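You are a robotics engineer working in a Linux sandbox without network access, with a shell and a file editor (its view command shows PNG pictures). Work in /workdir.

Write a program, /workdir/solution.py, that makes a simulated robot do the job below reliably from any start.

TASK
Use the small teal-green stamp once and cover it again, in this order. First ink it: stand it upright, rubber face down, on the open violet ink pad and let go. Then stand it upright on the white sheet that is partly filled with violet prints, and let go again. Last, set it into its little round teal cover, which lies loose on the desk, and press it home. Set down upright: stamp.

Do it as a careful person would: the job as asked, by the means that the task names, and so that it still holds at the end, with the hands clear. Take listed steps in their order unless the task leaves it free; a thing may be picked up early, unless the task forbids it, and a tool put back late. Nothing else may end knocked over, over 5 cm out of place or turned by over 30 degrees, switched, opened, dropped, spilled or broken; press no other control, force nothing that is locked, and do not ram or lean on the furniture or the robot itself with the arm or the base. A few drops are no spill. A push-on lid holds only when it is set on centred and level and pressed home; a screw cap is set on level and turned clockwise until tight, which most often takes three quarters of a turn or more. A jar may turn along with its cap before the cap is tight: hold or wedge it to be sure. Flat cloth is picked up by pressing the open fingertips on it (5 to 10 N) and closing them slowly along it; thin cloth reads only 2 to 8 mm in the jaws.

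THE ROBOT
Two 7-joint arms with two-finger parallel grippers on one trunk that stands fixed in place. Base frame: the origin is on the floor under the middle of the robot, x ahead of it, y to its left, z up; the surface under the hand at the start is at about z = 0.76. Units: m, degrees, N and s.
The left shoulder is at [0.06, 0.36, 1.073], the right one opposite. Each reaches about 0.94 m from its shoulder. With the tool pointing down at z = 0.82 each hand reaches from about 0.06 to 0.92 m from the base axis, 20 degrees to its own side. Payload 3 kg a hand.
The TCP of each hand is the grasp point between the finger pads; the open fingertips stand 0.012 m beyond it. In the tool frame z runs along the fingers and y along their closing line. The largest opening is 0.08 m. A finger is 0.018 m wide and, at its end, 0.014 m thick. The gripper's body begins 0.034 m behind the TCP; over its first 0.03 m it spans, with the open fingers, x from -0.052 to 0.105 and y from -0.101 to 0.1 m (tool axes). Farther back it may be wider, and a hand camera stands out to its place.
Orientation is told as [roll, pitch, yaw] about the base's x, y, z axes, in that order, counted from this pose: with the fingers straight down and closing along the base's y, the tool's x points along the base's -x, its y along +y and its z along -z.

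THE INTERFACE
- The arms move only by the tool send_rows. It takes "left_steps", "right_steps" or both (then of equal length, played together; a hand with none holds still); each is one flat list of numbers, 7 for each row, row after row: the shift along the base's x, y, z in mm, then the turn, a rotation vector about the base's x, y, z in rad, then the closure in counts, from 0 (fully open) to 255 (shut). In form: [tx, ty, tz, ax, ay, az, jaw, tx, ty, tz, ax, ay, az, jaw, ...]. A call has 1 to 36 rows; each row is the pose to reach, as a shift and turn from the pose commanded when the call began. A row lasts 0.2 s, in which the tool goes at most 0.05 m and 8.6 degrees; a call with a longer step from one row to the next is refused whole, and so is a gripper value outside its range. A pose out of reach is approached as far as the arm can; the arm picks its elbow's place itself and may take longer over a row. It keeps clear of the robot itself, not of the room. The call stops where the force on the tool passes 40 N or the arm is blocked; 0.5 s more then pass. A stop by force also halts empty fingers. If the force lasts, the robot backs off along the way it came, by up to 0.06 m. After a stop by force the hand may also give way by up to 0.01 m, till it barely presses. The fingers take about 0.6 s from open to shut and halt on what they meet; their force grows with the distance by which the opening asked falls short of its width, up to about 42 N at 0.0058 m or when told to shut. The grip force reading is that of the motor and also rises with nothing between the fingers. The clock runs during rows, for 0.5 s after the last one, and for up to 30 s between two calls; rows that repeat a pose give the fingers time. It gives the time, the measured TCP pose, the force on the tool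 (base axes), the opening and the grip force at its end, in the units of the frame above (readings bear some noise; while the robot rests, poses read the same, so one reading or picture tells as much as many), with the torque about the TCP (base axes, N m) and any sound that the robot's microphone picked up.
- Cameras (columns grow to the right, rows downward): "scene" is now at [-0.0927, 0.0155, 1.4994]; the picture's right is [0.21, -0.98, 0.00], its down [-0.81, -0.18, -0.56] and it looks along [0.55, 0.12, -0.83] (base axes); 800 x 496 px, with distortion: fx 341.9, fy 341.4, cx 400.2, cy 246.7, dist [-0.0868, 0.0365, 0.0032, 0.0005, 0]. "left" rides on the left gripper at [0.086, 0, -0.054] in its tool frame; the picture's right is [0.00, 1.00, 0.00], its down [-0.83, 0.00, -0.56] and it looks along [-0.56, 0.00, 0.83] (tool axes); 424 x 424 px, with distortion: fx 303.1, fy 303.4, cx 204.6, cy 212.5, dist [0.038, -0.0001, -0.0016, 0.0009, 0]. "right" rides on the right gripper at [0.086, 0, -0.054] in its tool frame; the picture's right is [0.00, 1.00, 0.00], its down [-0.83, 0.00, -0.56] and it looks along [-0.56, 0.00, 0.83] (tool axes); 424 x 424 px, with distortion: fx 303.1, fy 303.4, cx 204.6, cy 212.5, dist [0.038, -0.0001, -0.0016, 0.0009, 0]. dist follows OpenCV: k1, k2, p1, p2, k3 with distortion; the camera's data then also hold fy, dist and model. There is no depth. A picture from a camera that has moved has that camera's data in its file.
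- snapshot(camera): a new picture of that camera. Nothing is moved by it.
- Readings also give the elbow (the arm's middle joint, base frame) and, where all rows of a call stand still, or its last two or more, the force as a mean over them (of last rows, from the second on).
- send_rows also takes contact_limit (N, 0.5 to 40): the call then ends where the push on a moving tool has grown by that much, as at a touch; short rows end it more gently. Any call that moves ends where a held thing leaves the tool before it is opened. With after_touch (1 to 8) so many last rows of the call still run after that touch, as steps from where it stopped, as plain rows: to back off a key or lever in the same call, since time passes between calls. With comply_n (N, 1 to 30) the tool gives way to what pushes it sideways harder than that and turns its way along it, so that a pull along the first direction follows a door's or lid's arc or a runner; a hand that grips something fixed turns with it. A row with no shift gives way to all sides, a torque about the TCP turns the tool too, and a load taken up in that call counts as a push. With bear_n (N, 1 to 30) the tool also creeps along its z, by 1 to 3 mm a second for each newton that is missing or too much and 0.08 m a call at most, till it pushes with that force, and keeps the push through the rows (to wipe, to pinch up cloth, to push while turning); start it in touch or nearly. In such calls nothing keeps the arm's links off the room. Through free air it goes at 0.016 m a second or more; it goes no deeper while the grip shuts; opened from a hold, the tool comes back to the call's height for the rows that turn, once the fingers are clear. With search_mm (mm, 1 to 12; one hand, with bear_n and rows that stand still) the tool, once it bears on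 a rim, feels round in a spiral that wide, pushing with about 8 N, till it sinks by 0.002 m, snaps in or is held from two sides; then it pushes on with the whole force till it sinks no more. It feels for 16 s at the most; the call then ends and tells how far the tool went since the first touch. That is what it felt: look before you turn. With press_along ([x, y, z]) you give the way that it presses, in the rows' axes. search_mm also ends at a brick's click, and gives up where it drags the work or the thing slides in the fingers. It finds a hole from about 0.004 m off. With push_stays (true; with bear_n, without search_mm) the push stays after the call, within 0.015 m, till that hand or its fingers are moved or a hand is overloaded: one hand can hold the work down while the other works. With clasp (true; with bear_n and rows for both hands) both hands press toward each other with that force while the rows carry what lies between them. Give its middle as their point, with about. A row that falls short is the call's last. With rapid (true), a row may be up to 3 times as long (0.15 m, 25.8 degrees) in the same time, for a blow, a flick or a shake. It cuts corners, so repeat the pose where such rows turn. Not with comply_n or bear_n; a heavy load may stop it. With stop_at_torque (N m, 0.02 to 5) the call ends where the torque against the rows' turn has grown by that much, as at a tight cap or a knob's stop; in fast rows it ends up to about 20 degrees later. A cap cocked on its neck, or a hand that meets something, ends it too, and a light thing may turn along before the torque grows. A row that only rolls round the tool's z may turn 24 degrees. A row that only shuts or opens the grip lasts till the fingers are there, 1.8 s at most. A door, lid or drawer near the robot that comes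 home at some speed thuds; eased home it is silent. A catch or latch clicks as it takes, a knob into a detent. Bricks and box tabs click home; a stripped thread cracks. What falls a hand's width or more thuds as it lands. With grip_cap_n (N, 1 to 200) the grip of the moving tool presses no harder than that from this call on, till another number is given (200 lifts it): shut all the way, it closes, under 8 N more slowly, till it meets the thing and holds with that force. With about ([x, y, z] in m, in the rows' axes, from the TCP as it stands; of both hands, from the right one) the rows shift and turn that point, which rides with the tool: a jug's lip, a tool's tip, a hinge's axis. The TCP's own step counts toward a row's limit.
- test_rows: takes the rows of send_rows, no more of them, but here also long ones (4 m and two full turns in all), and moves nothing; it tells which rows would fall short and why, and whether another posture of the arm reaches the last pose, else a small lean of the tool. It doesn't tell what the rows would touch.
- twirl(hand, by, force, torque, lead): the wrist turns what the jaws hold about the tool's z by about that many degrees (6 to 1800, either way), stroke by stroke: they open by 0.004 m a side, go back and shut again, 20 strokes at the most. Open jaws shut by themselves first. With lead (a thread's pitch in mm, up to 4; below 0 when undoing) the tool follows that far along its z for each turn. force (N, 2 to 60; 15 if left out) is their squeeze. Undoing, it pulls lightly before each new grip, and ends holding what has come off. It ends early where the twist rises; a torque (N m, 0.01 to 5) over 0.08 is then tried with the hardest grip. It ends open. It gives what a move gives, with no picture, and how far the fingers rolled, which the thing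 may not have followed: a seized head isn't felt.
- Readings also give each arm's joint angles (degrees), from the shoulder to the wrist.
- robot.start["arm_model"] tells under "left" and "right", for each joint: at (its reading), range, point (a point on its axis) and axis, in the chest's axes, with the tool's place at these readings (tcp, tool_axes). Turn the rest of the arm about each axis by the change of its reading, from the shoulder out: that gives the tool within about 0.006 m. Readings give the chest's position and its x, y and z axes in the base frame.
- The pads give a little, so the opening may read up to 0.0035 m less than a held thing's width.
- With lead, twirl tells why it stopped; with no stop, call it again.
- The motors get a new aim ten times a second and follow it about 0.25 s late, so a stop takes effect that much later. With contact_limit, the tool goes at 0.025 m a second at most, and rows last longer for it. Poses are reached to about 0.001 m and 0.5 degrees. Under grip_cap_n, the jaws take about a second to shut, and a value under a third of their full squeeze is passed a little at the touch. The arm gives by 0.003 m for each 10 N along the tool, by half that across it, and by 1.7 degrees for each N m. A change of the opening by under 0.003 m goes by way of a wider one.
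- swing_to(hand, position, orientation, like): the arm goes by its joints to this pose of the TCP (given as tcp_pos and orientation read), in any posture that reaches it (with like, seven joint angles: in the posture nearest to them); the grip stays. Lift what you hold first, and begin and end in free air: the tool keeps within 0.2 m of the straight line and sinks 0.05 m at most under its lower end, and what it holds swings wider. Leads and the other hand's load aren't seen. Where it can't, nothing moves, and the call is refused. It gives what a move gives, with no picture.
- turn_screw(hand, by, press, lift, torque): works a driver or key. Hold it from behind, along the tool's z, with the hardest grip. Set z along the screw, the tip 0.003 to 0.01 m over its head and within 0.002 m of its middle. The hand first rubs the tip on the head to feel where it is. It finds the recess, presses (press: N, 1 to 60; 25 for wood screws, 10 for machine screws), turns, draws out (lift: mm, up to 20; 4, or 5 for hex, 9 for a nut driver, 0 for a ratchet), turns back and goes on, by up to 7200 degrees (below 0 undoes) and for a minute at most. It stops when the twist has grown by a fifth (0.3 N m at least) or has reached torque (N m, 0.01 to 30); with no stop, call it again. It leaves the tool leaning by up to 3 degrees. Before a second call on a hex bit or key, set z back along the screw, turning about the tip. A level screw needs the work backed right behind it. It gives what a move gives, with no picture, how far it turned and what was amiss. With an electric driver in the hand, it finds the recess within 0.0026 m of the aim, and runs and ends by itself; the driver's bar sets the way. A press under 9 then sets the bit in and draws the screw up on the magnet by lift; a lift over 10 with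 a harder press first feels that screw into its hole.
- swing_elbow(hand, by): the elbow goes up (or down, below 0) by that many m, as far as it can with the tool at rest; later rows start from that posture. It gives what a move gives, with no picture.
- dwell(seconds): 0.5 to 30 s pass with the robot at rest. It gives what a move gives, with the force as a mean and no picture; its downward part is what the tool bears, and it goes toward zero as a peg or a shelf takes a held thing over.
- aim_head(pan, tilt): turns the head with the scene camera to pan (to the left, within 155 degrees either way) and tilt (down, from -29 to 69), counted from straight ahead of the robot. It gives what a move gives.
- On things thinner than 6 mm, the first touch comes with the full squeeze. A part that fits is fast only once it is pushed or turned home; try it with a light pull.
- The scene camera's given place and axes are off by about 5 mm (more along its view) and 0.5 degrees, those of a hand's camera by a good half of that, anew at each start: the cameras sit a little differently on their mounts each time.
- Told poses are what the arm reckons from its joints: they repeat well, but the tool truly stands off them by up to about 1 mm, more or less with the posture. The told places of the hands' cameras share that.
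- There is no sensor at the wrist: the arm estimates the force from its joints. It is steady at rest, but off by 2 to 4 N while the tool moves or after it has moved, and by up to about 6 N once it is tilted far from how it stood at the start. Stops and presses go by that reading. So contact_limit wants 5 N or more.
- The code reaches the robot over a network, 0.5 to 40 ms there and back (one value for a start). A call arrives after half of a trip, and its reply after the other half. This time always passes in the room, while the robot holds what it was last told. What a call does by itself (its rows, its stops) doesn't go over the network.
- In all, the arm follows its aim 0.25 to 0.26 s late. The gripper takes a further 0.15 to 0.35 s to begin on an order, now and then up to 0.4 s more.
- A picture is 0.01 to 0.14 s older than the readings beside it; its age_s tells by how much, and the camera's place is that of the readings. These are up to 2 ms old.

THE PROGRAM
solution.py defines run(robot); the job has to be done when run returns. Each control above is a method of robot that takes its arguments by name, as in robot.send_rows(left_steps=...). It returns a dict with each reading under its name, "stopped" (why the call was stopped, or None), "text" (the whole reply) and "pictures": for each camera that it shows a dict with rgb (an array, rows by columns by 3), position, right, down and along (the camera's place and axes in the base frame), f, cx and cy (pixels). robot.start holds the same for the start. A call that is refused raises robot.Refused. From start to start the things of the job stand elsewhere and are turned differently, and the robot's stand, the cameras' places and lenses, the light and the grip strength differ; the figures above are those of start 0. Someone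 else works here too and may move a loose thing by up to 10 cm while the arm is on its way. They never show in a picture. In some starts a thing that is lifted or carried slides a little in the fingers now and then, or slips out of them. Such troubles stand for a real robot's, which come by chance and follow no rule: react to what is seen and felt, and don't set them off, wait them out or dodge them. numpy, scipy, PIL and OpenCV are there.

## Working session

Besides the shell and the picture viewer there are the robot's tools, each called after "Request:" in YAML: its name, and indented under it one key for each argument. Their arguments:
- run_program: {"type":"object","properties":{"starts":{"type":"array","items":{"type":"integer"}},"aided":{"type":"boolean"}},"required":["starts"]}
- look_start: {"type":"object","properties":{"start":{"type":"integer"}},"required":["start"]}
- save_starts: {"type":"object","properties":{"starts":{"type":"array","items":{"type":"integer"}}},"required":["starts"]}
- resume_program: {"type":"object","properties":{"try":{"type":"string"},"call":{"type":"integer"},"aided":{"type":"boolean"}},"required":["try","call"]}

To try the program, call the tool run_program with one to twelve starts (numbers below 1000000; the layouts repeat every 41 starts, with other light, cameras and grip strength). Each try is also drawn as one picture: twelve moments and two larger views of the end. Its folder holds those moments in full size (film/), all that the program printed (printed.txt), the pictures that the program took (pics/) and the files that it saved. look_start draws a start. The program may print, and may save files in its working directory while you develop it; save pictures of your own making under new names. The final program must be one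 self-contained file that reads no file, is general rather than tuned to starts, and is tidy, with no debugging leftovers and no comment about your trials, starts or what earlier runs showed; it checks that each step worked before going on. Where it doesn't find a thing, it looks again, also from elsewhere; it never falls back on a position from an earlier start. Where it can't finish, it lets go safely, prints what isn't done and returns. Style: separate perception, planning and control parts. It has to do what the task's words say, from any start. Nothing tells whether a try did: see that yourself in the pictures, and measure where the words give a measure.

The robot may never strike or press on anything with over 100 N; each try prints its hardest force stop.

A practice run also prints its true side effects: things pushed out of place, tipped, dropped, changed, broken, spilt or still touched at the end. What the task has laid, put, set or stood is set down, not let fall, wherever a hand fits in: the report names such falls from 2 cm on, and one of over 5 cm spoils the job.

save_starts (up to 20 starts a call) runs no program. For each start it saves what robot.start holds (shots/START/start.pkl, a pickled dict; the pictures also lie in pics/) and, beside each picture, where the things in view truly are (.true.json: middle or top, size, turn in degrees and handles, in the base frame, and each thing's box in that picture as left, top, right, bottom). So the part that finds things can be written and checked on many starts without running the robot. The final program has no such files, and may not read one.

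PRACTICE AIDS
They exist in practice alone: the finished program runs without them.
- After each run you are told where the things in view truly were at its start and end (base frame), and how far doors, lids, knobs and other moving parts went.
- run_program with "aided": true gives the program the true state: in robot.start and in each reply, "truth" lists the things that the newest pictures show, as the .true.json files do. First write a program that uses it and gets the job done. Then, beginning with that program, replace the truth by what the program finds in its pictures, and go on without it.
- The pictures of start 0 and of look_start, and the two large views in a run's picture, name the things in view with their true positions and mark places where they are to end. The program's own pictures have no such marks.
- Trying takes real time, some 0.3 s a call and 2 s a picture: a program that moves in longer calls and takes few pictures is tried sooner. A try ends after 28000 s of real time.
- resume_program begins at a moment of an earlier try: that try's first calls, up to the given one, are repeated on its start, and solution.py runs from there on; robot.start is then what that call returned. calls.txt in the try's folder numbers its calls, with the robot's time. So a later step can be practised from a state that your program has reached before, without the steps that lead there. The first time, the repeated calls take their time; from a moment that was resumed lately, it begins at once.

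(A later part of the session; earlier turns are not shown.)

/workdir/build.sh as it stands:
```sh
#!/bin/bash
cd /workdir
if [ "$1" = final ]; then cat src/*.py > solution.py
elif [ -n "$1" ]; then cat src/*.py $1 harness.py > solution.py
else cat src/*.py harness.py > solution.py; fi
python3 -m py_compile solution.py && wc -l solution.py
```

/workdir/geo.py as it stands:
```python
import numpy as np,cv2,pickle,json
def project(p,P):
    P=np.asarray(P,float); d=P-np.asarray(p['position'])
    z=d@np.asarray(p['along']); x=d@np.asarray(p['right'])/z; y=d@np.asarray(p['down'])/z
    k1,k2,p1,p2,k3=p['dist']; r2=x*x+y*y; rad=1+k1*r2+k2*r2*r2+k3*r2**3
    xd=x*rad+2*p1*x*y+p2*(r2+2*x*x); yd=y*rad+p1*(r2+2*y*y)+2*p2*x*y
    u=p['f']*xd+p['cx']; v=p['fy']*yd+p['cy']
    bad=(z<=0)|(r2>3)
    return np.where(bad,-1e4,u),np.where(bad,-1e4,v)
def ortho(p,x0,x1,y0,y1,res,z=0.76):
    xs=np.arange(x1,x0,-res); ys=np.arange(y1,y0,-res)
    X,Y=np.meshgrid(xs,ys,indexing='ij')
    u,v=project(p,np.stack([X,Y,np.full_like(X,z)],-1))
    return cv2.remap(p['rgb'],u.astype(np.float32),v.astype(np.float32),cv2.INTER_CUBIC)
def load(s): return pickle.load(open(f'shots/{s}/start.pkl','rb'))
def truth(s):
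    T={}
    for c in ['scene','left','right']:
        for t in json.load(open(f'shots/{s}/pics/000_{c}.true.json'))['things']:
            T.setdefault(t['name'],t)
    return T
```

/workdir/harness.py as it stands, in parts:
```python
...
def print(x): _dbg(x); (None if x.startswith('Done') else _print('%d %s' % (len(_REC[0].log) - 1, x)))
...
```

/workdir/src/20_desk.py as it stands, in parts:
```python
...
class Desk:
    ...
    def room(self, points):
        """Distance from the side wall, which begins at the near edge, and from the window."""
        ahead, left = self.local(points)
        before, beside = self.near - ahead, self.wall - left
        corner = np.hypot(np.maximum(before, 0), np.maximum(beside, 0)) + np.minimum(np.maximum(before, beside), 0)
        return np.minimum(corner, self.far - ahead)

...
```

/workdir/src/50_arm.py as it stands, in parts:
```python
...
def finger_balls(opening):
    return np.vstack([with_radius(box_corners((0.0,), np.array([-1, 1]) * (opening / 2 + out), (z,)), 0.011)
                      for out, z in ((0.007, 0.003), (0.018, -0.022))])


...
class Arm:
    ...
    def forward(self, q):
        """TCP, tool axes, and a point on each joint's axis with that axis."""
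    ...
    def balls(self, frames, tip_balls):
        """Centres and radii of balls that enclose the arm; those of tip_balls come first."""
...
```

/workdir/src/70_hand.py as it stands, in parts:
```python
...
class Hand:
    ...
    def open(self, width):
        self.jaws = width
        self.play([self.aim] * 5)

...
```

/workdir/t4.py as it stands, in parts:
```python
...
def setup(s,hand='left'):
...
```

Request:
run_program:
  starts: [2,7]
  aided: true

```text
start 2: the program ran to its end; ended at 194 s after 95 calls; force stops 0; side effects: none; picture: runs/025_start2/film.png
truly, at the start (base frame, m): teal smile stamp middle [0.522, 0.295, 0.78], turned 97.0 degrees; violet ink pad middle [0.486, 0.12, 0.766], turned 89.0 degrees; half stamped sheet middle [0.623, -0.091, 0.76], its own corners [[0.463, -0.005, 0.76], [0.489, -0.214, 0.76], [0.784, -0.177, 0.76], [0.758, 0.031, 0.761]], 100% lying open; cover of the teal stamp middle [0.819, 0.358, 0.763], turned 111.0 degrees; pink wink stamp middle [0.638, 0.035, 0.782], turned -50.0 degrees; lid of the violet ink pad middle [0.7, 0.3, 0.766], turned -90.0 degrees; cover of the pink stamp middle [0.638, 0.035, 0.763], turned -50.0 degrees; cream heart stamp middle [0.671, 0.041, 0.782], turned -100.0 degrees
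truly, at the end (base frame, m): teal smile stamp middle [0.589, 0.24, 0.78], turned -156.0 degrees; violet ink pad middle [0.486, 0.12, 0.766], turned 89.0 degrees; half stamped sheet middle [0.623, -0.091, 0.76], its own corners [[0.463, -0.005, 0.76], [0.489, -0.214, 0.76], [0.784, -0.177, 0.76], [0.758, 0.031, 0.761]], 100% lying open; cover of the teal stamp middle [0.819, 0.358, 0.763], turned 111.0 degrees; lid of the violet ink pad middle [0.7, 0.3, 0.766], turned -90.0 degrees; pink wink stamp middle [0.638, 0.035, 0.782], turned -50.0 degrees; cream heart stamp middle [0.671, 0.041, 0.782], turned -100.0 degrees; lid of the red ink pad middle [0.54, -0.63, 0.77], turned -86.0 degrees; red ink pad middle [0.54, -0.628, 0.766], turned -86.0 degrees; lid of the green ink pad middle [0.535, -0.75, 0.77], turned -93.0 degrees; green ink pad middle [0.535, -0.748, 0.766], turned -93.0 degrees
23 setup trouble the stamp is not where it was
37 setup trouble the left arm was stopped in row 13 (left hand): the arm was blocked (hand on something outside); the commanded pose is now the measured one
39 setup trouble the left arm was stopped in row 2 (left hand): the arm was blocked (hand on something outside); the commanded pose is now the measured one
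39 round 0 tilt 0
41 setup trouble the stamp is not where it was
48 round 1 tilt 101
61 trouble the stamp does not stand yet
95 round 2 tilt 0
95 calls, pictures 28, cpu 23

start 7: the program ran to its end; ended at 131 s after 70 calls; force stops 0; side effects: none; picture: runs/025_start7/film.png
truly, at the start (base frame, m): teal smile stamp middle [0.516, 0.324, 0.78], turned -50.0 degrees; violet ink pad middle [0.486, 0.199, 0.766], turned -113.0 degrees; half stamped sheet middle [0.623, -0.141, 0.76], its own corners [[0.463, -0.055, 0.76], [0.489, -0.264, 0.76], [0.784, -0.227, 0.76], [0.758, -0.019, 0.761]], 100% lying open; cover of the teal stamp middle [0.767, 0.014, 0.763], turned 80.0 degrees; pink wink stamp middle [0.638, -0.015, 0.782], turned -50.0 degrees; cover of the pink stamp middle [0.638, -0.015, 0.763], turned -50.0 degrees; cream heart stamp middle [0.671, -0.009, 0.782], turned -100.0 degrees; cover of the cream stamp middle [0.671, -0.009, 0.763], turned -100.0 degrees; lid of the violet ink pad middle [0.7, 0.25, 0.766], turned -90.0 degrees
truly, at the end (base frame, m): teal smile stamp middle [0.64, 0.341, 0.78], turned -69.0 degrees; violet ink pad middle [0.486, 0.199, 0.766], turned -113.0 degrees; half stamped sheet middle [0.623, -0.141, 0.76], its own corners [[0.463, -0.055, 0.76], [0.489, -0.264, 0.76], [0.784, -0.227, 0.76], [0.758, -0.019, 0.761]], 100% lying open; cover of the teal stamp middle [0.767, 0.014, 0.763], turned 80.0 degrees; lid of the violet ink pad middle [0.7, 0.25, 0.766], turned -90.0 degrees; cream heart stamp middle [0.671, -0.009, 0.782], turned -100.0 degrees; pink wink stamp middle [0.638, -0.015, 0.782], turned -50.0 degrees; lid of the red ink pad middle [0.54, -0.68, 0.77], turned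 -86.0 degrees; red ink pad middle [0.54, -0.678, 0.766], turned -86.0 degrees
38 round 0 tilt 0
54 round 1 tilt 0
70 round 2 tilt 0
70 calls, pictures 21, cpu 13
```

```bash
cd /workdir && cat runs/025_start2/debug.txt | cut -c1-190; cat show.py; python3 show.py runs/025_start2 33 40 2>&1 | cut -c1-250
```

```text
   13 find sheet True [ 549. -114.  760.]
   21 calibrate [ 0.9 -0.5  1.5 -2.4  1.7  3.7]
   21 find pad True [486. 120. 772.]
   21 find cover True [819.5 357.2 762. ] sup 1.00 err [ 0.5 -0.8 -0.1] true tilt 0
   21 find stamp True [522.8 294.6 760. ] tilt 0 sup 0.93 err [ 0.8 -0.4 -0.4] true tilt 0
   21 plan_carry left pitch 0>0 yaw -15>-15 z 0.816 cost 13
   23 find stamp False
setup trouble the stamp is not where it was
   26 find lost False
   28 find lost True [502.5 384.4 760. ] tilt 0 level 0 err [ 0.5 -0.6 -0.4] true tilt 0
   28 plan_carry left pitch 0>0 yaw 75>75 z 0.816 cost 8
   30 find stamp True [502.2 384.2 760. ] tilt 0 sup 0.98 err [ 0.2 -0.8 -0.4] true tilt 0
   33 find stamp True [502.1 383.9 760. ] tilt 0 sup 1.00 err [ 0.1 -1.1 -0.4] true tilt 0
   [37 send_rows] stopped in row 13 (left hand): the arm was blocked (hand on something outside); the comman
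setup trouble the left arm was stopped in row 13 (left hand): the arm was blocked (hand on something outside); the commanded pose is now the measured one
   38 plan_carry left pitch 0>0 yaw 75>75 z 0.816 cost 103
   [39 send_rows] stopped in row 2 (left hand): the arm was blocked (hand on something outside); the command
setup trouble the left arm was stopped in row 2 (left hand): the arm was blocked (hand on something outside); the commanded pose is now the measured one
round 0 tilt 0
   39 plan_carry left pitch 0>0 yaw 75>75 z 0.816 cost 109
   41 find stamp False
setup trouble the stamp is not where it was
   46 find lost False
   48 find lost True [600.4 336.1 774.2] tilt 101 level 0 err [ 2.7  0.7 -0.5] true tilt 101
round 1 tilt 101
   48 plan_carry left pitch -1>-1 yaw -105>-12 z 0.796 cost 152
   51 find stamp True [600.4 336.1 774.2] tilt 101 sup 0.00 err [ 2.7  0.7 -0.5] true tilt 101
   54 find stamp True [600.4 336.1 774.2] tilt 101 sup 0.00 err [ 2.7  0.7 -0.5] true tilt 101
trouble the stamp does not stand yet
   64 find lost False
   66 find lost True [609.8 234.7 774.2] tilt 101 level 0 err [ 1.  -0.9 -0.5] true tilt 101
   66 plan_carry left pitch -22>58 yaw -13>-13 z 0.796 cost 103
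   68 find stamp True [609.8 234.7 774.2] tilt 101 sup 0.00 err [ 1.  -0.9 -0.5] true tilt 101
   71 find stamp True [609.8 234.7 774.2] tilt 101 sup 0.00 err [ 1.  -0.9 -0.5] true tilt 101
   79 find stamp True [593.2 240.4 760. ] tilt 0 sup 0.86 err [-0.8 -0.6 -0.4] true tilt 0
   79 plan_carry left pitch 0>0 yaw -15>-15 z 0.816 cost 9
   81 find stamp True [593.5 240.3 760. ] tilt 0 sup 0.98 err [-0.5 -0.7 -0.4] true tilt 0
   84 find stamp True [593.3 240.4 760. ] tilt 0 sup 1.00 err [-0.7 -0.6 -0.4] true tilt 0
   93 find lost False
   95 find lost True [588.3 239.1 760. ] tilt 0 level 0 err [-0.7 -0.9 -0.4] true tilt 0
round 2 tilt 0
calls, pictures 28, cpu 23
import sys,pickle,numpy as np
from dev import things
d=sys.argv[1]; a,b=map(int,sys.argv[2:4]); log=pickle.load(open('runs/'+d+'/log.pkl','rb')); h=sys.argv[4] if len(sys.argv)>4 else 'left'
for i in range(a,b+1):
    n,k,r=log[i]
    if n=='snapshot': print(i,n); continue
    rows=np.reshape(k.get(h+'_steps',np.zeros(7)),(-1,7)); t=things(r).get('teal smile stamp',{})
    print(i,n,len(rows),rows[-1].round(2).tolist(),{x:y for x,y in k.items() if 'steps' not in x},'tcp',r[h+'_tcp_pos'],r[h+'_orientation'],'F',r[h+'_ft_force'],'op',r[h+'_opening'],'J',r[h+'_joint angles'],t.get('centre'),t.get('tilt'),(r['stopped'] or '')[:40])
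Traceback (most recent call last):
  File "/workdir/show.py", line 3, in <module>
    d=sys.argv[1]; a,b=map(int,sys.argv[2:4]); log=pickle.load(open('runs/'+d+'/log.pkl','rb')); h=sys.argv[4] if len(sys.argv)>4 else 'left'
                                                               ~~~~^^^^^^^^^^^^^^^^^^^^^^^^^^^
FileNotFoundError: [Errno 2] No such file or directory: 'runs/runs/025_start2/log.pkl'
```

View /workdir/runs/025_start2/film.png

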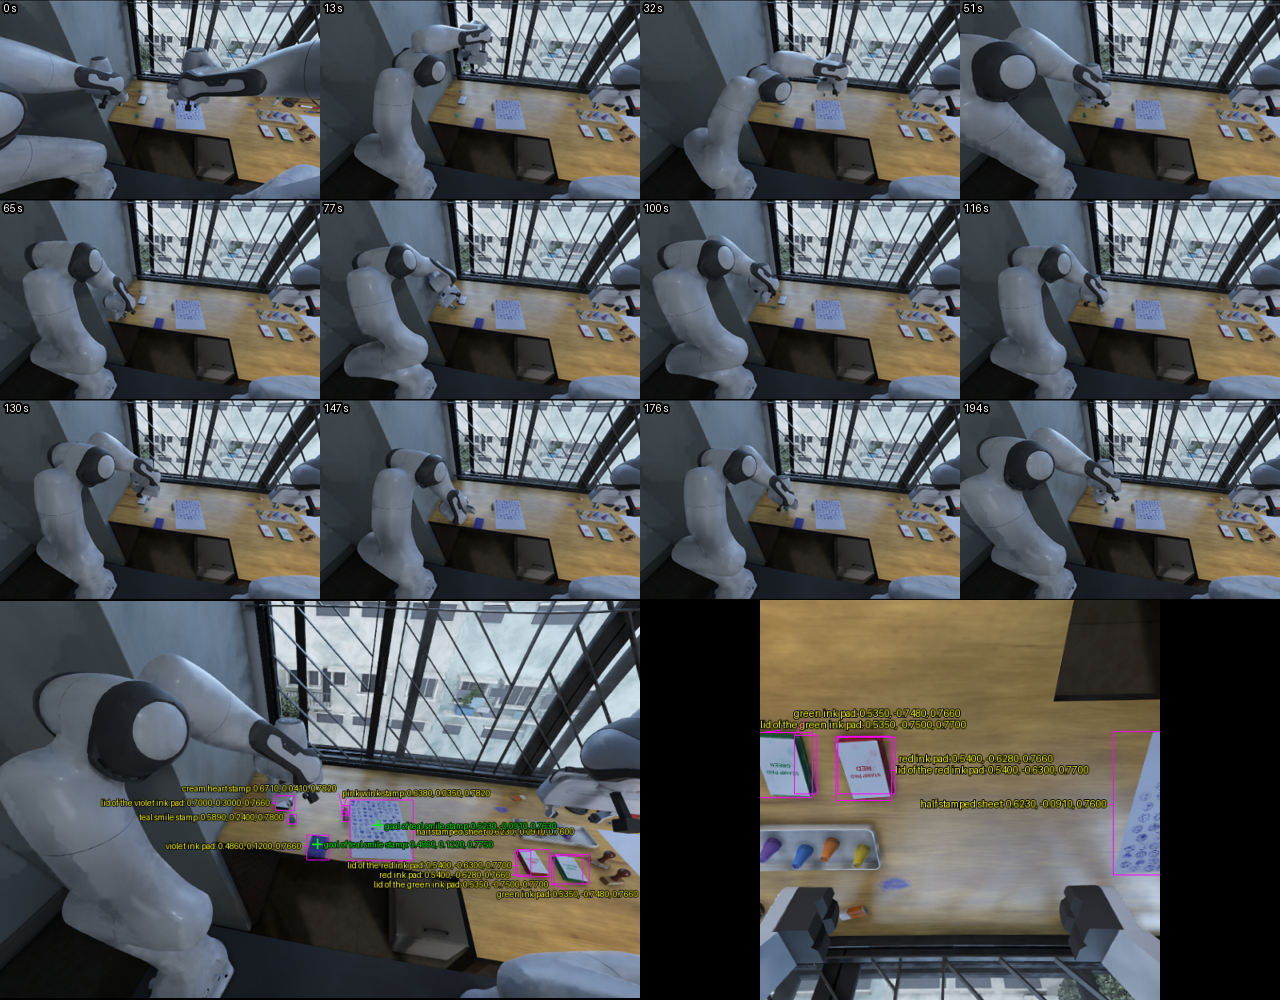

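```bash
cd /workdir && python3 show.py 025_start2 35 40 2>&1 | cut -c1-280; cat > /tmp/c.py <<'EOF'
import sys; sys.path.insert(0,'/workdir')
from t4 import *
log=pickle.load(open('/workdir/runs/025_start2/log.pkl','rb'))
d,T,desk,ob,arm,q,pose=setup(2)
for i in (36,37,39):
    r=log[i][2]; q=np.radians(r['left_joint angles'])[None]
    c,rad=arm.balls(arm.forward(q),finger_balls(0.02)); w=(desk.room(c)-rad)[0]; print(i,'wall gap',w.min(),w.argmin(),len(w),'floor',(c[0,:,2]-rad-0.76)[4:].min())
EOF
python3 /tmp/c.py
```

```text
35 send_rows 7 [0.0, 0.0, 0.0, 0.0, 0.0, 0.0, 255.0] {'grip_cap_n': 25.0} tcp [0.5022, 0.3841, 0.7898] [0.0, 0.2, 75.2] F [1.1, -0.1, 1.0] op 0.0187 J [-1.9, 18.3, -1.0, 147.0, 1.8, 14.7, 70.6] [0.502, 0.385, 0.78] 0 
36 send_rows 16 [87.25, -65.9, 26.2, 0.0, -0.0, -0.0, 255.0] {} tcp [0.589, 0.3182, 0.8163] [0.0, 0.2, 75.1] F [-1.1, -2.1, 1.4] op 0.0187 J [3.1, 23.0, 1.3, 130.8, -0.8, 26.1, 80.1] [0.589, 0.319, 0.806] 0 
37 send_rows 19 [3.94, 12.42, -18.06, -0.67, 0.18, 0.0, 255.0] {} tcp [0.5924, 0.3211, 0.8133] [-0.5, 34.2, 73.7] F [0.1, -0.5, -0.2] op 0.0187 J [-22.9, 30.8, 19.6, 120.5, 30.6, 47.2, 44.7] [0.591, 0.316, 0.805] 34 stopped in row 13 (left hand): the arm w
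38 send_rows 5 [0.0, 0.0, 2.07, 0.0, 0.0, 0.0, 255.0] {} tcp [0.5926, 0.321, 0.8148] [-0.3, 34.2, 73.8] F [0.8, 0.4, -0.3] op 0.0187 J [-22.9, 30.5, 19.6, 120.5, 30.6, 47.5, 44.9] [0.591, 0.316, 0.807] 34 
39 send_rows 14 [-90.45, 62.85, 30.2, 0.58, -0.16, 0.02, 95.62] {} tcp [0.5925, 0.3211, 0.8233] [-0.3, 34.2, 73.9] F [0.0, 0.1, -0.3] op 0.0497 J [-22.9, 29.4, 19.7, 120.8, 30.7, 48.3, 45.3] [0.599, 0.341, 0.778] 77 stopped in row 2 (left hand): the arm wa
40 send_rows 13 [-90.35, 62.75, 21.7, 0.58, -0.16, 0.02, 95.62] {} tcp [0.5021, 0.383, 0.8447] [0.1, 0.1, 75.0] F [-1.8, 0.0, 1.7] op 0.0497 J [-12.0, 8.7, 8.5, 148.3, -3.1, 23.1, 74.2] [0.603, 0.354, 0.771] 101 
36 wall gap 0.11136899039130013 57 61 floor 0.09051385915210475
37 wall gap -0.007280358689878211 50 61 floor 0.057382813066713556
39 wall gap -0.005893077961008256 50 61 floor 0.06780025957476876
```

```bash
cd /workdir && ./build.sh && cat > summ.py <<'EOF'
import sys,glob,pickle,numpy as np,re
from dev import things
for d in sorted(sum([glob.glob('runs/'+a+'*') for a in sys.argv[1:]],[]),key=lambda d:(d[5:8],int(d.split('start')[1]))):
    t=open(d+'/debug.txt').read()
    plans=re.findall(r'plan_carry (\w)\w+ pitch (-?\d+)>(-?\d+).* z (\S+) cost (\d+)',t)
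    print(d[5:],'done',t.count('Done:'),'snap',t.count('snap'),'thud',t.count('thud'),' '.join('%s%s%s/c%s'%(h,p,'' if p==q else '>'+q,c) for h,p,q,z,c in plans))
EOF
python3 summ.py 022
```

```text
1888 solution.py
022_start1 done 3 snap 1 thud 0 l0/c13 l0/c6 l0/c9
022_start2 done 3 snap 1 thud 0 l0/c15 l0/c7 l0/c5 l0/c16 l0/c12 l0/c4
022_start4 done 3 snap 1 thud 0 l0/c15 l0/c10 l32/c82
022_start5 done 3 snap 1 thud 0 l0/c13 l0/c7 l0/c6 l-25/c34
022_start6 done 3 snap 1 thud 0 l0/c10 l0/c6 l0/c12
022_start7 done 3 snap 1 thud 0 l18/c32 l0/c12 l0/c6 l0/c8
022_start8 done 3 snap 1 thud 0 l0/c18 l0/c6 l0/c20 l0/c23
022_start9 done 2 snap 1 thud 0 l0/c13 l0/c6 l-22>58/c122 l0/c12 l32/c31
022_start10 done 3 snap 1 thud 0 l0/c11 l0/c9 l-18/c24
022_start12 done 3 snap 1 thud 0 l0/c16 l-18/c19 l0/c12 l0/c11
```

Request:
run_program:
  starts: [9,11,13,14,16,17,18,21,26,27,28,34]
  aided: true

```text
start 9: the program ran to its end; ended at 130 s after 74 calls; force stops 0; side effects: none; picture: runs/026_start9/film.png
truly, at the start (base frame, m): teal smile stamp middle [0.719, 0.168, 0.78], turned -99.0 degrees; violet ink pad middle [0.609, 0.058, 0.766], turned -158.0 degrees; half stamped sheet middle [0.723, -0.141, 0.76], its own corners [[0.563, -0.055, 0.76], [0.589, -0.264, 0.76], [0.884, -0.227, 0.76], [0.858, -0.019, 0.761]], 100% lying open; cover of the teal stamp middle [0.893, 0.134, 0.763], turned -135.0 degrees; lid of the violet ink pad middle [0.8, 0.25, 0.766], turned -90.0 degrees; pink wink stamp middle [0.738, -0.015, 0.782], turned -50.0 degrees; cover of the pink stamp middle [0.738, -0.015, 0.763], turned -50.0 degrees; cream heart stamp middle [0.771, -0.009, 0.782], turned -100.0 degrees
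truly, at the end (base frame, m): teal smile stamp middle [0.893, 0.133, 0.782], turned -130.0 degrees; violet ink pad middle [0.61, 0.058, 0.766], turned -158.0 degrees; half stamped sheet middle [0.72, -0.138, 0.76], its own corners [[0.555, -0.061, 0.76], [0.592, -0.268, 0.76], [0.884, -0.216, 0.76], [0.848, -0.009, 0.761]], 100% lying open; cover of the teal stamp middle [0.893, 0.133, 0.763], turned -135.0 degrees; lid of the red ink pad middle [0.64, -0.68, 0.77], turned -86.0 degrees; red ink pad middle [0.64, -0.678, 0.766], turned -86.0 degrees
74 calls, pictures 24, cpu 15

start 11: the program ran to its end; ended at 134 s after 76 calls; force stops 0; side effects: none; picture: runs/026_start11/film.png
truly, at the start (base frame, m): teal smile stamp middle [0.612, 0.335, 0.78], turned 21.0 degrees; violet ink pad middle [0.574, 0.009, 0.766], turned 118.0 degrees; half stamped sheet middle [0.673, -0.191, 0.76], its own corners [[0.513, -0.105, 0.76], [0.539, -0.314, 0.76], [0.834, -0.277, 0.76], [0.808, -0.069, 0.761]], 100% lying open; cover of the teal stamp middle [0.825, 0.033, 0.763], turned 26.0 degrees; pink wink stamp middle [0.688, -0.065, 0.782], turned -50.0 degrees; cream heart stamp middle [0.721, -0.059, 0.782], turned -100.0 degrees; cover of the pink stamp middle [0.688, -0.065, 0.763], turned -50.0 degrees; lid of the violet ink pad middle [0.75, 0.2, 0.766], turned -90.0 degrees; cover of the cream stamp middle [0.721, -0.059, 0.763], turned -100.0 degrees
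truly, at the end (base frame, m): teal smile stamp middle [0.825, 0.033, 0.782], turned -55.0 degrees; violet ink pad middle [0.575, 0.008, 0.766], turned 118.0 degrees; half stamped sheet middle [0.675, -0.193, 0.76], its own corners [[0.515, -0.106, 0.76], [0.54, -0.315, 0.76], [0.835, -0.279, 0.76], [0.809, -0.07, 0.761]], 100% lying open; cover of the teal stamp middle [0.825, 0.033, 0.763], turned 25.0 degrees; lid of the red ink pad middle [0.59, -0.73, 0.77], turned -86.0 degrees; red ink pad middle [0.59, -0.728, 0.766], turned -86.0 degrees
76 calls, pictures 24, cpu 16

start 13: the program ran to its end; ended at 159 s after 91 calls; force stops 0; side effects: none; picture: runs/026_start13/film.png
truly, at the start (base frame, m): teal smile stamp middle [0.552, 0.303, 0.78], turned 54.0 degrees; violet ink pad middle [0.532, 0.035, 0.766], turned 75.0 degrees; half stamped sheet middle [0.623, -0.141, 0.76], its own corners [[0.463, -0.055, 0.76], [0.489, -0.264, 0.76], [0.784, -0.227, 0.76], [0.758, -0.019, 0.761]], 100% lying open; cover of the teal stamp middle [0.879, 0.15, 0.763], turned 162.0 degrees; pink wink stamp middle [0.638, -0.015, 0.782], turned -50.0 degrees; cover of the pink stamp middle [0.638, -0.015, 0.763], turned -50.0 degrees; cream heart stamp middle [0.671, -0.009, 0.782], turned -100.0 degrees; cover of the cream stamp middle [0.671, -0.009, 0.763], turned -100.0 degrees; lid of the violet ink pad middle [0.7, 0.25, 0.766], turned -90.0 degrees
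truly, at the end (base frame, m): teal smile stamp middle [0.878, 0.15, 0.782], turned 56.0 degrees; violet ink pad middle [0.533, 0.035, 0.766], turned 75.0 degrees; half stamped sheet middle [0.623, -0.141, 0.76], its own corners [[0.463, -0.055, 0.76], [0.489, -0.264, 0.76], [0.783, -0.227, 0.76], [0.758, -0.019, 0.761]], 100% lying open; cover of the teal stamp middle [0.878, 0.15, 0.763], turned 162.0 degrees; lid of the red ink pad middle [0.54, -0.68, 0.77], turned -86.0 degrees; red ink pad middle [0.54, -0.678, 0.766], turned -86.0 degrees; lid of the violet ink pad middle [0.7, 0.25, 0.766], turned -90.0 degrees
29 On the way to the violet ink pad: the left arm was stopped in row 18 (left hand): the held thing left the tool; the commanded pose is now the measured one.
62 On the way to the printed sheet: the stamp was stopped before it was lined up.
91 calls, pictures 29, cpu 16

start 14: the program ran to its end; ended at 138 s after 77 calls; force stops 0; side effects: none; picture: runs/026_start14/film.png
truly, at the start (base frame, m): teal smile stamp middle [0.66, 0.29, 0.78], turned -26.0 degrees; violet ink pad middle [0.546, 0.146, 0.766], turned -133.0 degrees; half stamped sheet middle [0.673, -0.141, 0.76], its own corners [[0.513, -0.055, 0.76], [0.539, -0.264, 0.76], [0.834, -0.227, 0.76], [0.808, -0.019, 0.761]], 100% lying open; cover of the teal stamp middle [0.889, 0.222, 0.763], turned -163.0 degrees; pink wink stamp middle [0.688, -0.015, 0.782], turned -50.0 degrees; cover of the pink stamp middle [0.688, -0.015, 0.763], turned -50.0 degrees; cream heart stamp middle [0.721, -0.009, 0.782], turned -100.0 degrees; cover of the cream stamp middle [0.721, -0.009, 0.763], turned -100.0 degrees; lid of the violet ink pad middle [0.75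, 0.25, 0.766], turned -90.0 degrees
truly, at the end (base frame, m): teal smile stamp middle [0.889, 0.222, 0.782], turned 3.0 degrees; violet ink pad middle [0.546, 0.146, 0.766], turned -133.0 degrees; half stamped sheet middle [0.669, -0.143, 0.76], its own corners [[0.51, -0.055, 0.76], [0.533, -0.264, 0.76], [0.829, -0.231, 0.76], [0.805, -0.022, 0.761]], 100% lying open; cover of the teal stamp middle [0.889, 0.222, 0.763], turned -163.0 degrees; lid of the red ink pad middle [0.59, -0.68, 0.77], turned -86.0 degrees; red ink pad middle [0.59, -0.678, 0.766], turned -86.0 degrees
77 calls, pictures 25, cpu 14

start 16: the program ran to its end; ended at 151 s after 85 calls; force stops 0; side effects: none; picture: runs/026_start16/film.png
truly, at the start (base frame, m): teal smile stamp middle [0.813, 0.143, 0.78], turned 16.0 degrees; violet ink pad middle [0.57, 0.291, 0.766], turned -37.0 degrees; half stamped sheet middle [0.623, -0.141, 0.76], its own corners [[0.463, -0.055, 0.76], [0.489, -0.264, 0.76], [0.784, -0.227, 0.76], [0.758, -0.019, 0.761]], 100% lying open; cover of the teal stamp middle [0.82, -0.071, 0.763], turned 112.0 degrees; lid of the violet ink pad middle [0.7, 0.25, 0.766], turned -90.0 degrees; pink wink stamp middle [0.638, -0.015, 0.782], turned -50.0 degrees; cover of the pink stamp middle [0.638, -0.015, 0.763], turned -50.0 degrees; cream heart stamp middle [0.671, -0.009, 0.782], turned -100.0 degrees; cover of the cream stamp middle [0.671, -0.009, 0.763], turned -100.0 degrees
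truly, at the end (base frame, m): teal smile stamp middle [0.82, -0.072, 0.782], turned -59.0 degrees; violet ink pad middle [0.57, 0.291, 0.766], turned -37.0 degrees; half stamped sheet middle [0.621, -0.139, 0.76], its own corners [[0.462, -0.05, 0.76], [0.484, -0.259, 0.76], [0.779, -0.228, 0.76], [0.757, -0.019, 0.761]], 100% lying open; cover of the teal stamp middle [0.82, -0.072, 0.763], turned 111.0 degrees; lid of the red ink pad middle [0.54, -0.68, 0.77], turned -86.0 degrees; red ink pad middle [0.54, -0.678, 0.766], turned -86.0 degrees; lid of the violet ink pad middle [0.7, 0.25, 0.766], turned -90.0 degrees
69 On the way to the teal cover: the cover is no longer seen under the stamp.
73 On the way to the teal cover: the cover is no longer seen under the stamp.
85 calls, pictures 29, cpu 17

start 17: the program ran to its end; ended at 135 s after 75 calls; force stops 0; side effects: none; picture: runs/026_start17/film.png
truly, at the start (base frame, m): teal smile stamp middle [0.591, 0.332, 0.78], turned -90.0 degrees; violet ink pad middle [0.489, 0.193, 0.766], turned 52.0 degrees; half stamped sheet middle [0.623, -0.141, 0.76], its own corners [[0.463, -0.055, 0.76], [0.489, -0.264, 0.76], [0.784, -0.227, 0.76], [0.758, -0.019, 0.761]], 100% lying open; cover of the teal stamp middle [0.59, 0.173, 0.763], turned -72.0 degrees; pink wink stamp middle [0.638, -0.015, 0.782], turned -50.0 degrees; cream heart stamp middle [0.671, -0.009, 0.782], turned -100.0 degrees; cover of the pink stamp middle [0.638, -0.015, 0.763], turned -50.0 degrees; cover of the cream stamp middle [0.671, -0.009, 0.763], turned -100.0 degrees
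truly, at the end (base frame, m): teal smile stamp middle [0.59, 0.173, 0.782], turned -104.0 degrees; violet ink pad middle [0.49, 0.193, 0.766], turned 52.0 degrees; half stamped sheet middle [0.625, -0.142, 0.76], its own corners [[0.464, -0.057, 0.76], [0.491, -0.265, 0.76], [0.786, -0.226, 0.76], [0.759, -0.018, 0.761]], 100% lying open; cover of the teal stamp middle [0.59, 0.173, 0.763], turned -72.0 degrees; lid of the red ink pad middle [0.54, -0.68, 0.77], turned -86.0 degrees; red ink pad middle [0.54, -0.678, 0.766], turned -86.0 degrees; lid of the violet ink pad middle [0.7, 0.25, 0.766], turned -90.0 degrees
75 calls, pictures 24, cpu 14

start 18: the program ran to its end; ended at 138 s after 77 calls; force stops 0; side effects: none; picture: runs/026_start18/film.png
truly, at the start (base frame, m): teal smile stamp middle [0.757, 0.329, 0.78], turned -55.0 degrees; violet ink pad middle [0.564, 0.219, 0.766], turned 122.0 degrees; half stamped sheet middle [0.623, -0.141, 0.76], its own corners [[0.463, -0.055, 0.76], [0.489, -0.264, 0.76], [0.784, -0.227, 0.76], [0.758, -0.019, 0.761]], 100% lying open; cover of the teal stamp middle [0.856, 0.078, 0.763], turned -153.0 degrees; pink wink stamp middle [0.638, -0.015, 0.782], turned -50.0 degrees; cream heart stamp middle [0.671, -0.009, 0.782], turned -100.0 degrees; cover of the pink stamp middle [0.638, -0.015, 0.763], turned -50.0 degrees; cover of the cream stamp middle [0.671, -0.009, 0.763], turned -100.0 degrees; lid of the violet ink pad middle [0.7, 0.25, 0.766], turned -90.0 degrees
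truly, at the end (base frame, m): teal smile stamp middle [0.855, 0.078, 0.782], turned -131.0 degrees; violet ink pad middle [0.565, 0.219, 0.766], turned 122.0 degrees; half stamped sheet middle [0.621, -0.142, 0.76], its own corners [[0.461, -0.056, 0.76], [0.486, -0.264, 0.76], [0.781, -0.229, 0.76], [0.756, -0.021, 0.761]], 100% lying open; cover of the teal stamp middle [0.855, 0.078, 0.763], turned -153.0 degrees; lid of the red ink pad middle [0.54, -0.68, 0.77], turned -86.0 degrees; red ink pad middle [0.54, -0.678, 0.766], turned -86.0 degrees; lid of the violet ink pad middle [0.7, 0.25, 0.766], turned -90.0 degrees
77 calls, pictures 25, cpu 15

start 21: the program ran to its end; ended at 184 s after 104 calls; force stops 0; side effects: none; picture: runs/026_start21/film.png
truly, at the start (base frame, m): teal smile stamp middle [0.617, 0.327, 0.78], turned 131.0 degrees; violet ink pad middle [0.632, 0.247, 0.766], turned 73.0 degrees; half stamped sheet middle [0.673, -0.141, 0.76], its own corners [[0.513, -0.055, 0.76], [0.539, -0.264, 0.76], [0.834, -0.227, 0.76], [0.808, -0.019, 0.761]], 100% lying open; cover of the teal stamp middle [0.818, 0.103, 0.763], turned -135.0 degrees; pink wink stamp middle [0.688, -0.015, 0.782], turned -50.0 degrees; cover of the pink stamp middle [0.688, -0.015, 0.763], turned -50.0 degrees; cream heart stamp middle [0.721, -0.009, 0.782], turned -100.0 degrees; cover of the cream stamp middle [0.721, -0.009, 0.763], turned -100.0 degrees; lid of the violet ink pad middle [0.75, 0.25, 0.766], turned -90.0 degrees
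truly, at the end (base frame, m): teal smile stamp middle [0.818, 0.103, 0.782], turned 162.0 degrees; violet ink pad middle [0.633, 0.247, 0.766], turned 73.0 degrees; half stamped sheet middle [0.672, -0.14, 0.76], its own corners [[0.513, -0.052, 0.76], [0.536, -0.261, 0.76], [0.832, -0.228, 0.76], [0.809, -0.02, 0.761]], 100% lying open; cover of the teal stamp middle [0.818, 0.103, 0.763], turned -135.0 degrees; lid of the red ink pad middle [0.59, -0.68, 0.77], turned -86.0 degrees; red ink pad middle [0.59, -0.678, 0.766], turned -86.0 degrees
45 On the way to the printed sheet: the left arm was stopped in row 20 (left hand): the held thing left the tool; the commanded pose is now the measured one.
77 On the way to the teal cover: the left arm was stopped in row 19 (left hand): the held thing left the tool; the commanded pose is now the measured one.
104 calls, pictures 32, cpu 16

start 26: the program ran to its end; ended at 180 s after 99 calls; force stops 0; side effects: none; picture: runs/026_start26/film.png
truly, at the start (base frame, m): teal smile stamp middle [0.624, 0.191, 0.78], turned 104.0 degrees; violet ink pad middle [0.582, 0.056, 0.766], turned 157.0 degrees; half stamped sheet middle [0.673, -0.141, 0.76], its own corners [[0.513, -0.055, 0.76], [0.539, -0.264, 0.76], [0.834, -0.227, 0.76], [0.808, -0.019, 0.761]], 100% lying open; cover of the teal stamp middle [0.89, -0.133, 0.763], turned 140.0 degrees; lid of the violet ink pad middle [0.75, 0.25, 0.766], turned -90.0 degrees; pink wink stamp middle [0.688, -0.015, 0.782], turned -50.0 degrees; cover of the pink stamp middle [0.688, -0.015, 0.763], turned -50.0 degrees; cream heart stamp middle [0.721, -0.009, 0.782], turned -100.0 degrees; cover of the cream stamp middle [0.721,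 -0.009, 0.763], turned -100.0 degrees
truly, at the end (base frame, m): teal smile stamp middle [0.891, -0.132, 0.782], turned 88.0 degrees; violet ink pad middle [0.583, 0.056, 0.766], turned 157.0 degrees; half stamped sheet middle [0.67, -0.148, 0.76], its own corners [[0.513, -0.056, 0.76], [0.531, -0.265, 0.76], [0.827, -0.24, 0.76], [0.809, -0.031, 0.761]], 100% lying open; cover of the teal stamp middle [0.891, -0.132, 0.763], turned 140.0 degrees
45 On the way to the printed sheet: the left arm was stopped in row 18 (left hand): the held thing left the tool; the commanded pose is now the measured one.
99 calls, pictures 32, cpu 20

start 27: the program ran to its end; ended at 66 s after 35 calls; force stops 1, the hardest at 40 N; side effects: teal stamp is still touched; picture: runs/026_start27/film.png
truly, at the start (base frame, m): teal smile stamp middle [0.58, 0.412, 0.78], turned -75.0 degrees; violet ink pad middle [0.538, 0.164, 0.766], turned -106.0 degrees; half stamped sheet middle [0.673, -0.091, 0.76], its own corners [[0.513, -0.005, 0.76], [0.539, -0.214, 0.76], [0.834, -0.177, 0.76], [0.808, 0.031, 0.761]], 100% lying open; cover of the teal stamp middle [0.683, 0.221, 0.763], turned -26.0 degrees; pink wink stamp middle [0.688, 0.035, 0.782], turned -50.0 degrees; cover of the pink stamp middle [0.688, 0.035, 0.763], turned -50.0 degrees; cream heart stamp middle [0.721, 0.041, 0.782], turned -100.0 degrees; cover of the cream stamp middle [0.721, 0.041, 0.763], turned -100.0 degrees; lid of the violet ink pad middle [0.75, 0.3, 0.766], turned -90.0 degrees
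truly, at the end (base frame, m): teal smile stamp middle [0.539, 0.163, 0.792], turned -120.0 degrees; violet ink pad middle [0.538, 0.164, 0.766], turned -106.0 degrees; half stamped sheet middle [0.673, -0.091, 0.76], its own corners [[0.513, -0.005, 0.76], [0.539, -0.214, 0.76], [0.834, -0.177, 0.76], [0.808, 0.031, 0.761]], 100% lying open; pink wink stamp middle [0.688, 0.035, 0.782], turned -50.0 degrees; cream heart stamp middle [0.721, 0.041, 0.782], turned -100.0 degrees; lid of the violet ink pad middle [0.75, 0.3, 0.766], turned -90.0 degrees; lid of the red ink pad middle [0.59, -0.63, 0.77], turned -86.0 degrees; red ink pad middle [0.59, -0.628, 0.766], turned -86.0 degrees; lid of the green ink pad middle [0.585, -0.75, 0.77], turned -93.0 degrees
35 Traceback (most recent call last):
  File "solution.py", line 1884, in run
    try: _run(rec)
         ~~~~^^^^^
  File "solution.py", line 1823, in run
    job.bring(steps[0][1])
    ~~~~~~~~~^^^^^^^^^^^^^
  File "solution.py", line 1800, in bring
    self.set_on(target)
    ~~~~~~~~~~~^^^^^^^^
  File "solution.py", line 1788, in set_on
    self.press_on(target)
    ~~~~~~~~~~~~~^^^^^^^^
  File "solution.py", line 1716, in press_on
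    if not self.hand.dab(self.height_over(target) + DAB_DEPTH) or self.height_over(target) > 0.005:
           ~~~~~~~~~~~~~^^^^^^^^^^^^^^^^^^^^^^^^^^^^^^^^^^^^^^
  File "solution.py", line 1865, in g
    r = f(self, *a, **k); _dbg('  %3d %s %s' % (len(_REC[0].log) - 1, name, after(self, r, *a))); return r
                                                                            ~~~~~^^^^^^^^^^^^^
  File "solution.py", line 1880, in <lambda>
    _wrap(Hand, 'dab', lambda h, r, *a: '%s z %.1f F %s' % (r, 1000 * (h.pose[2] - DESK_Z), _REC[0].log[-2][2][h.name + '_ft_force']))
                                                                                            ~~~~~~~~~~~~~~~~~~^^^^^^^^^^^^^^^^^^^^^^
KeyError: 'left_ft_force'

35 calls, pictures 13, cpu 12

start 28: the program ran to its end; ended at 270 s after 149 calls; force stops 0; side effects: none; picture: runs/026_start28/film.png
truly, at the start (base frame, m): teal smile stamp middle [0.816, 0.191, 0.78], turned 161.0 degrees; violet ink pad middle [0.694, 0.074, 0.766], turned -158.0 degrees; half stamped sheet middle [0.723, -0.141, 0.76], its own corners [[0.563, -0.055, 0.76], [0.589, -0.264, 0.76], [0.884, -0.227, 0.76], [0.858, -0.019, 0.761]], 100% lying open; cover of the teal stamp middle [0.942, 0.246, 0.763], turned -97.0 degrees; pink wink stamp middle [0.738, -0.015, 0.782], turned -50.0 degrees; cover of the pink stamp middle [0.738, -0.015, 0.763], turned -50.0 degrees; cream heart stamp middle [0.771, -0.009, 0.782], turned -100.0 degrees; cover of the cream stamp middle [0.771, -0.009, 0.763], turned -100.0 degrees; lid of the violet ink pad middle [0.8, 0.25, 0.766], turned -90.0 degrees
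truly, at the end (base frame, m): teal smile stamp middle [0.688, -0.182, 0.78], turned 161.0 degrees; violet ink pad middle [0.695, 0.073, 0.766], turned -158.0 degrees; half stamped sheet middle [0.722, -0.142, 0.76], its own corners [[0.562, -0.056, 0.76], [0.588, -0.265, 0.76], [0.883, -0.227, 0.76], [0.857, -0.019, 0.761]], 100% lying open; cover of the teal stamp middle [0.942, 0.246, 0.763], turned -97.0 degrees; lid of the red ink pad middle [0.64, -0.68, 0.77], turned -86.0 degrees; red ink pad middle [0.64, -0.678, 0.766], turned -86.0 degrees
68 On the way to the teal cover: the cover is no longer seen under the stamp.
76 On the way to the teal cover: the cover is no longer seen under the stamp.
84 On the way to the teal cover: the cover is no longer seen under the stamp.
92 On the way to the teal cover: the cover is no longer seen under the stamp.
100 On the way to the teal cover: the cover is no longer seen under the stamp.
108 On the way to the teal cover: the cover is no longer seen under the stamp.
116 On the way to the teal cover: the cover is no longer seen under the stamp.
124 On the way to the teal cover: the cover is no longer seen under the stamp.
132 On the way to the teal cover: the cover is no longer seen under the stamp.
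140 On the way to the teal cover: the cover is no longer seen under the stamp.
140 Gave up: 10 attempts failed. Not done: cover the stamp.
149 calls, pictures 59, cpu 27

start 34: the program ran to its end; ended at 143 s after 76 calls; force stops 0; side effects: none; picture: runs/026_start34/film.png
truly, at the start (base frame, m): teal smile stamp middle [0.676, 0.138, 0.78], turned -37.0 degrees; violet ink pad middle [0.552, 0.227, 0.766], turned -168.0 degrees; half stamped sheet middle [0.673, -0.141, 0.76], its own corners [[0.513, -0.055, 0.76], [0.539, -0.264, 0.76], [0.834, -0.227, 0.76], [0.808, -0.019, 0.761]], 100% lying open; cover of the teal stamp middle [0.921, 0.165, 0.763], turned -15.0 degrees; pink wink stamp middle [0.688, -0.015, 0.782], turned -50.0 degrees; cover of the pink stamp middle [0.688, -0.015, 0.763], turned -50.0 degrees; cream heart stamp middle [0.721, -0.009, 0.782], turned -100.0 degrees; cover of the cream stamp middle [0.721, -0.009, 0.763], turned -100.0 degrees; lid of the violet ink pad middle [0.75, 0.25, 0.766], turned -90.0 degrees
truly, at the end (base frame, m): teal smile stamp middle [0.921, 0.165, 0.782], turned -95.0 degrees; violet ink pad middle [0.553, 0.227, 0.766], turned -168.0 degrees; half stamped sheet middle [0.672, -0.141, 0.76], its own corners [[0.512, -0.055, 0.76], [0.537, -0.263, 0.76], [0.832, -0.227, 0.76], [0.807, -0.019, 0.761]], 100% lying open; cover of the teal stamp middle [0.921, 0.165, 0.763], turned -15.0 degrees; lid of the red ink pad middle [0.59, -0.68, 0.77], turned -86.0 degrees; red ink pad middle [0.59, -0.678, 0.766], turned -86.0 degrees
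76 calls, pictures 24, cpu 15
```

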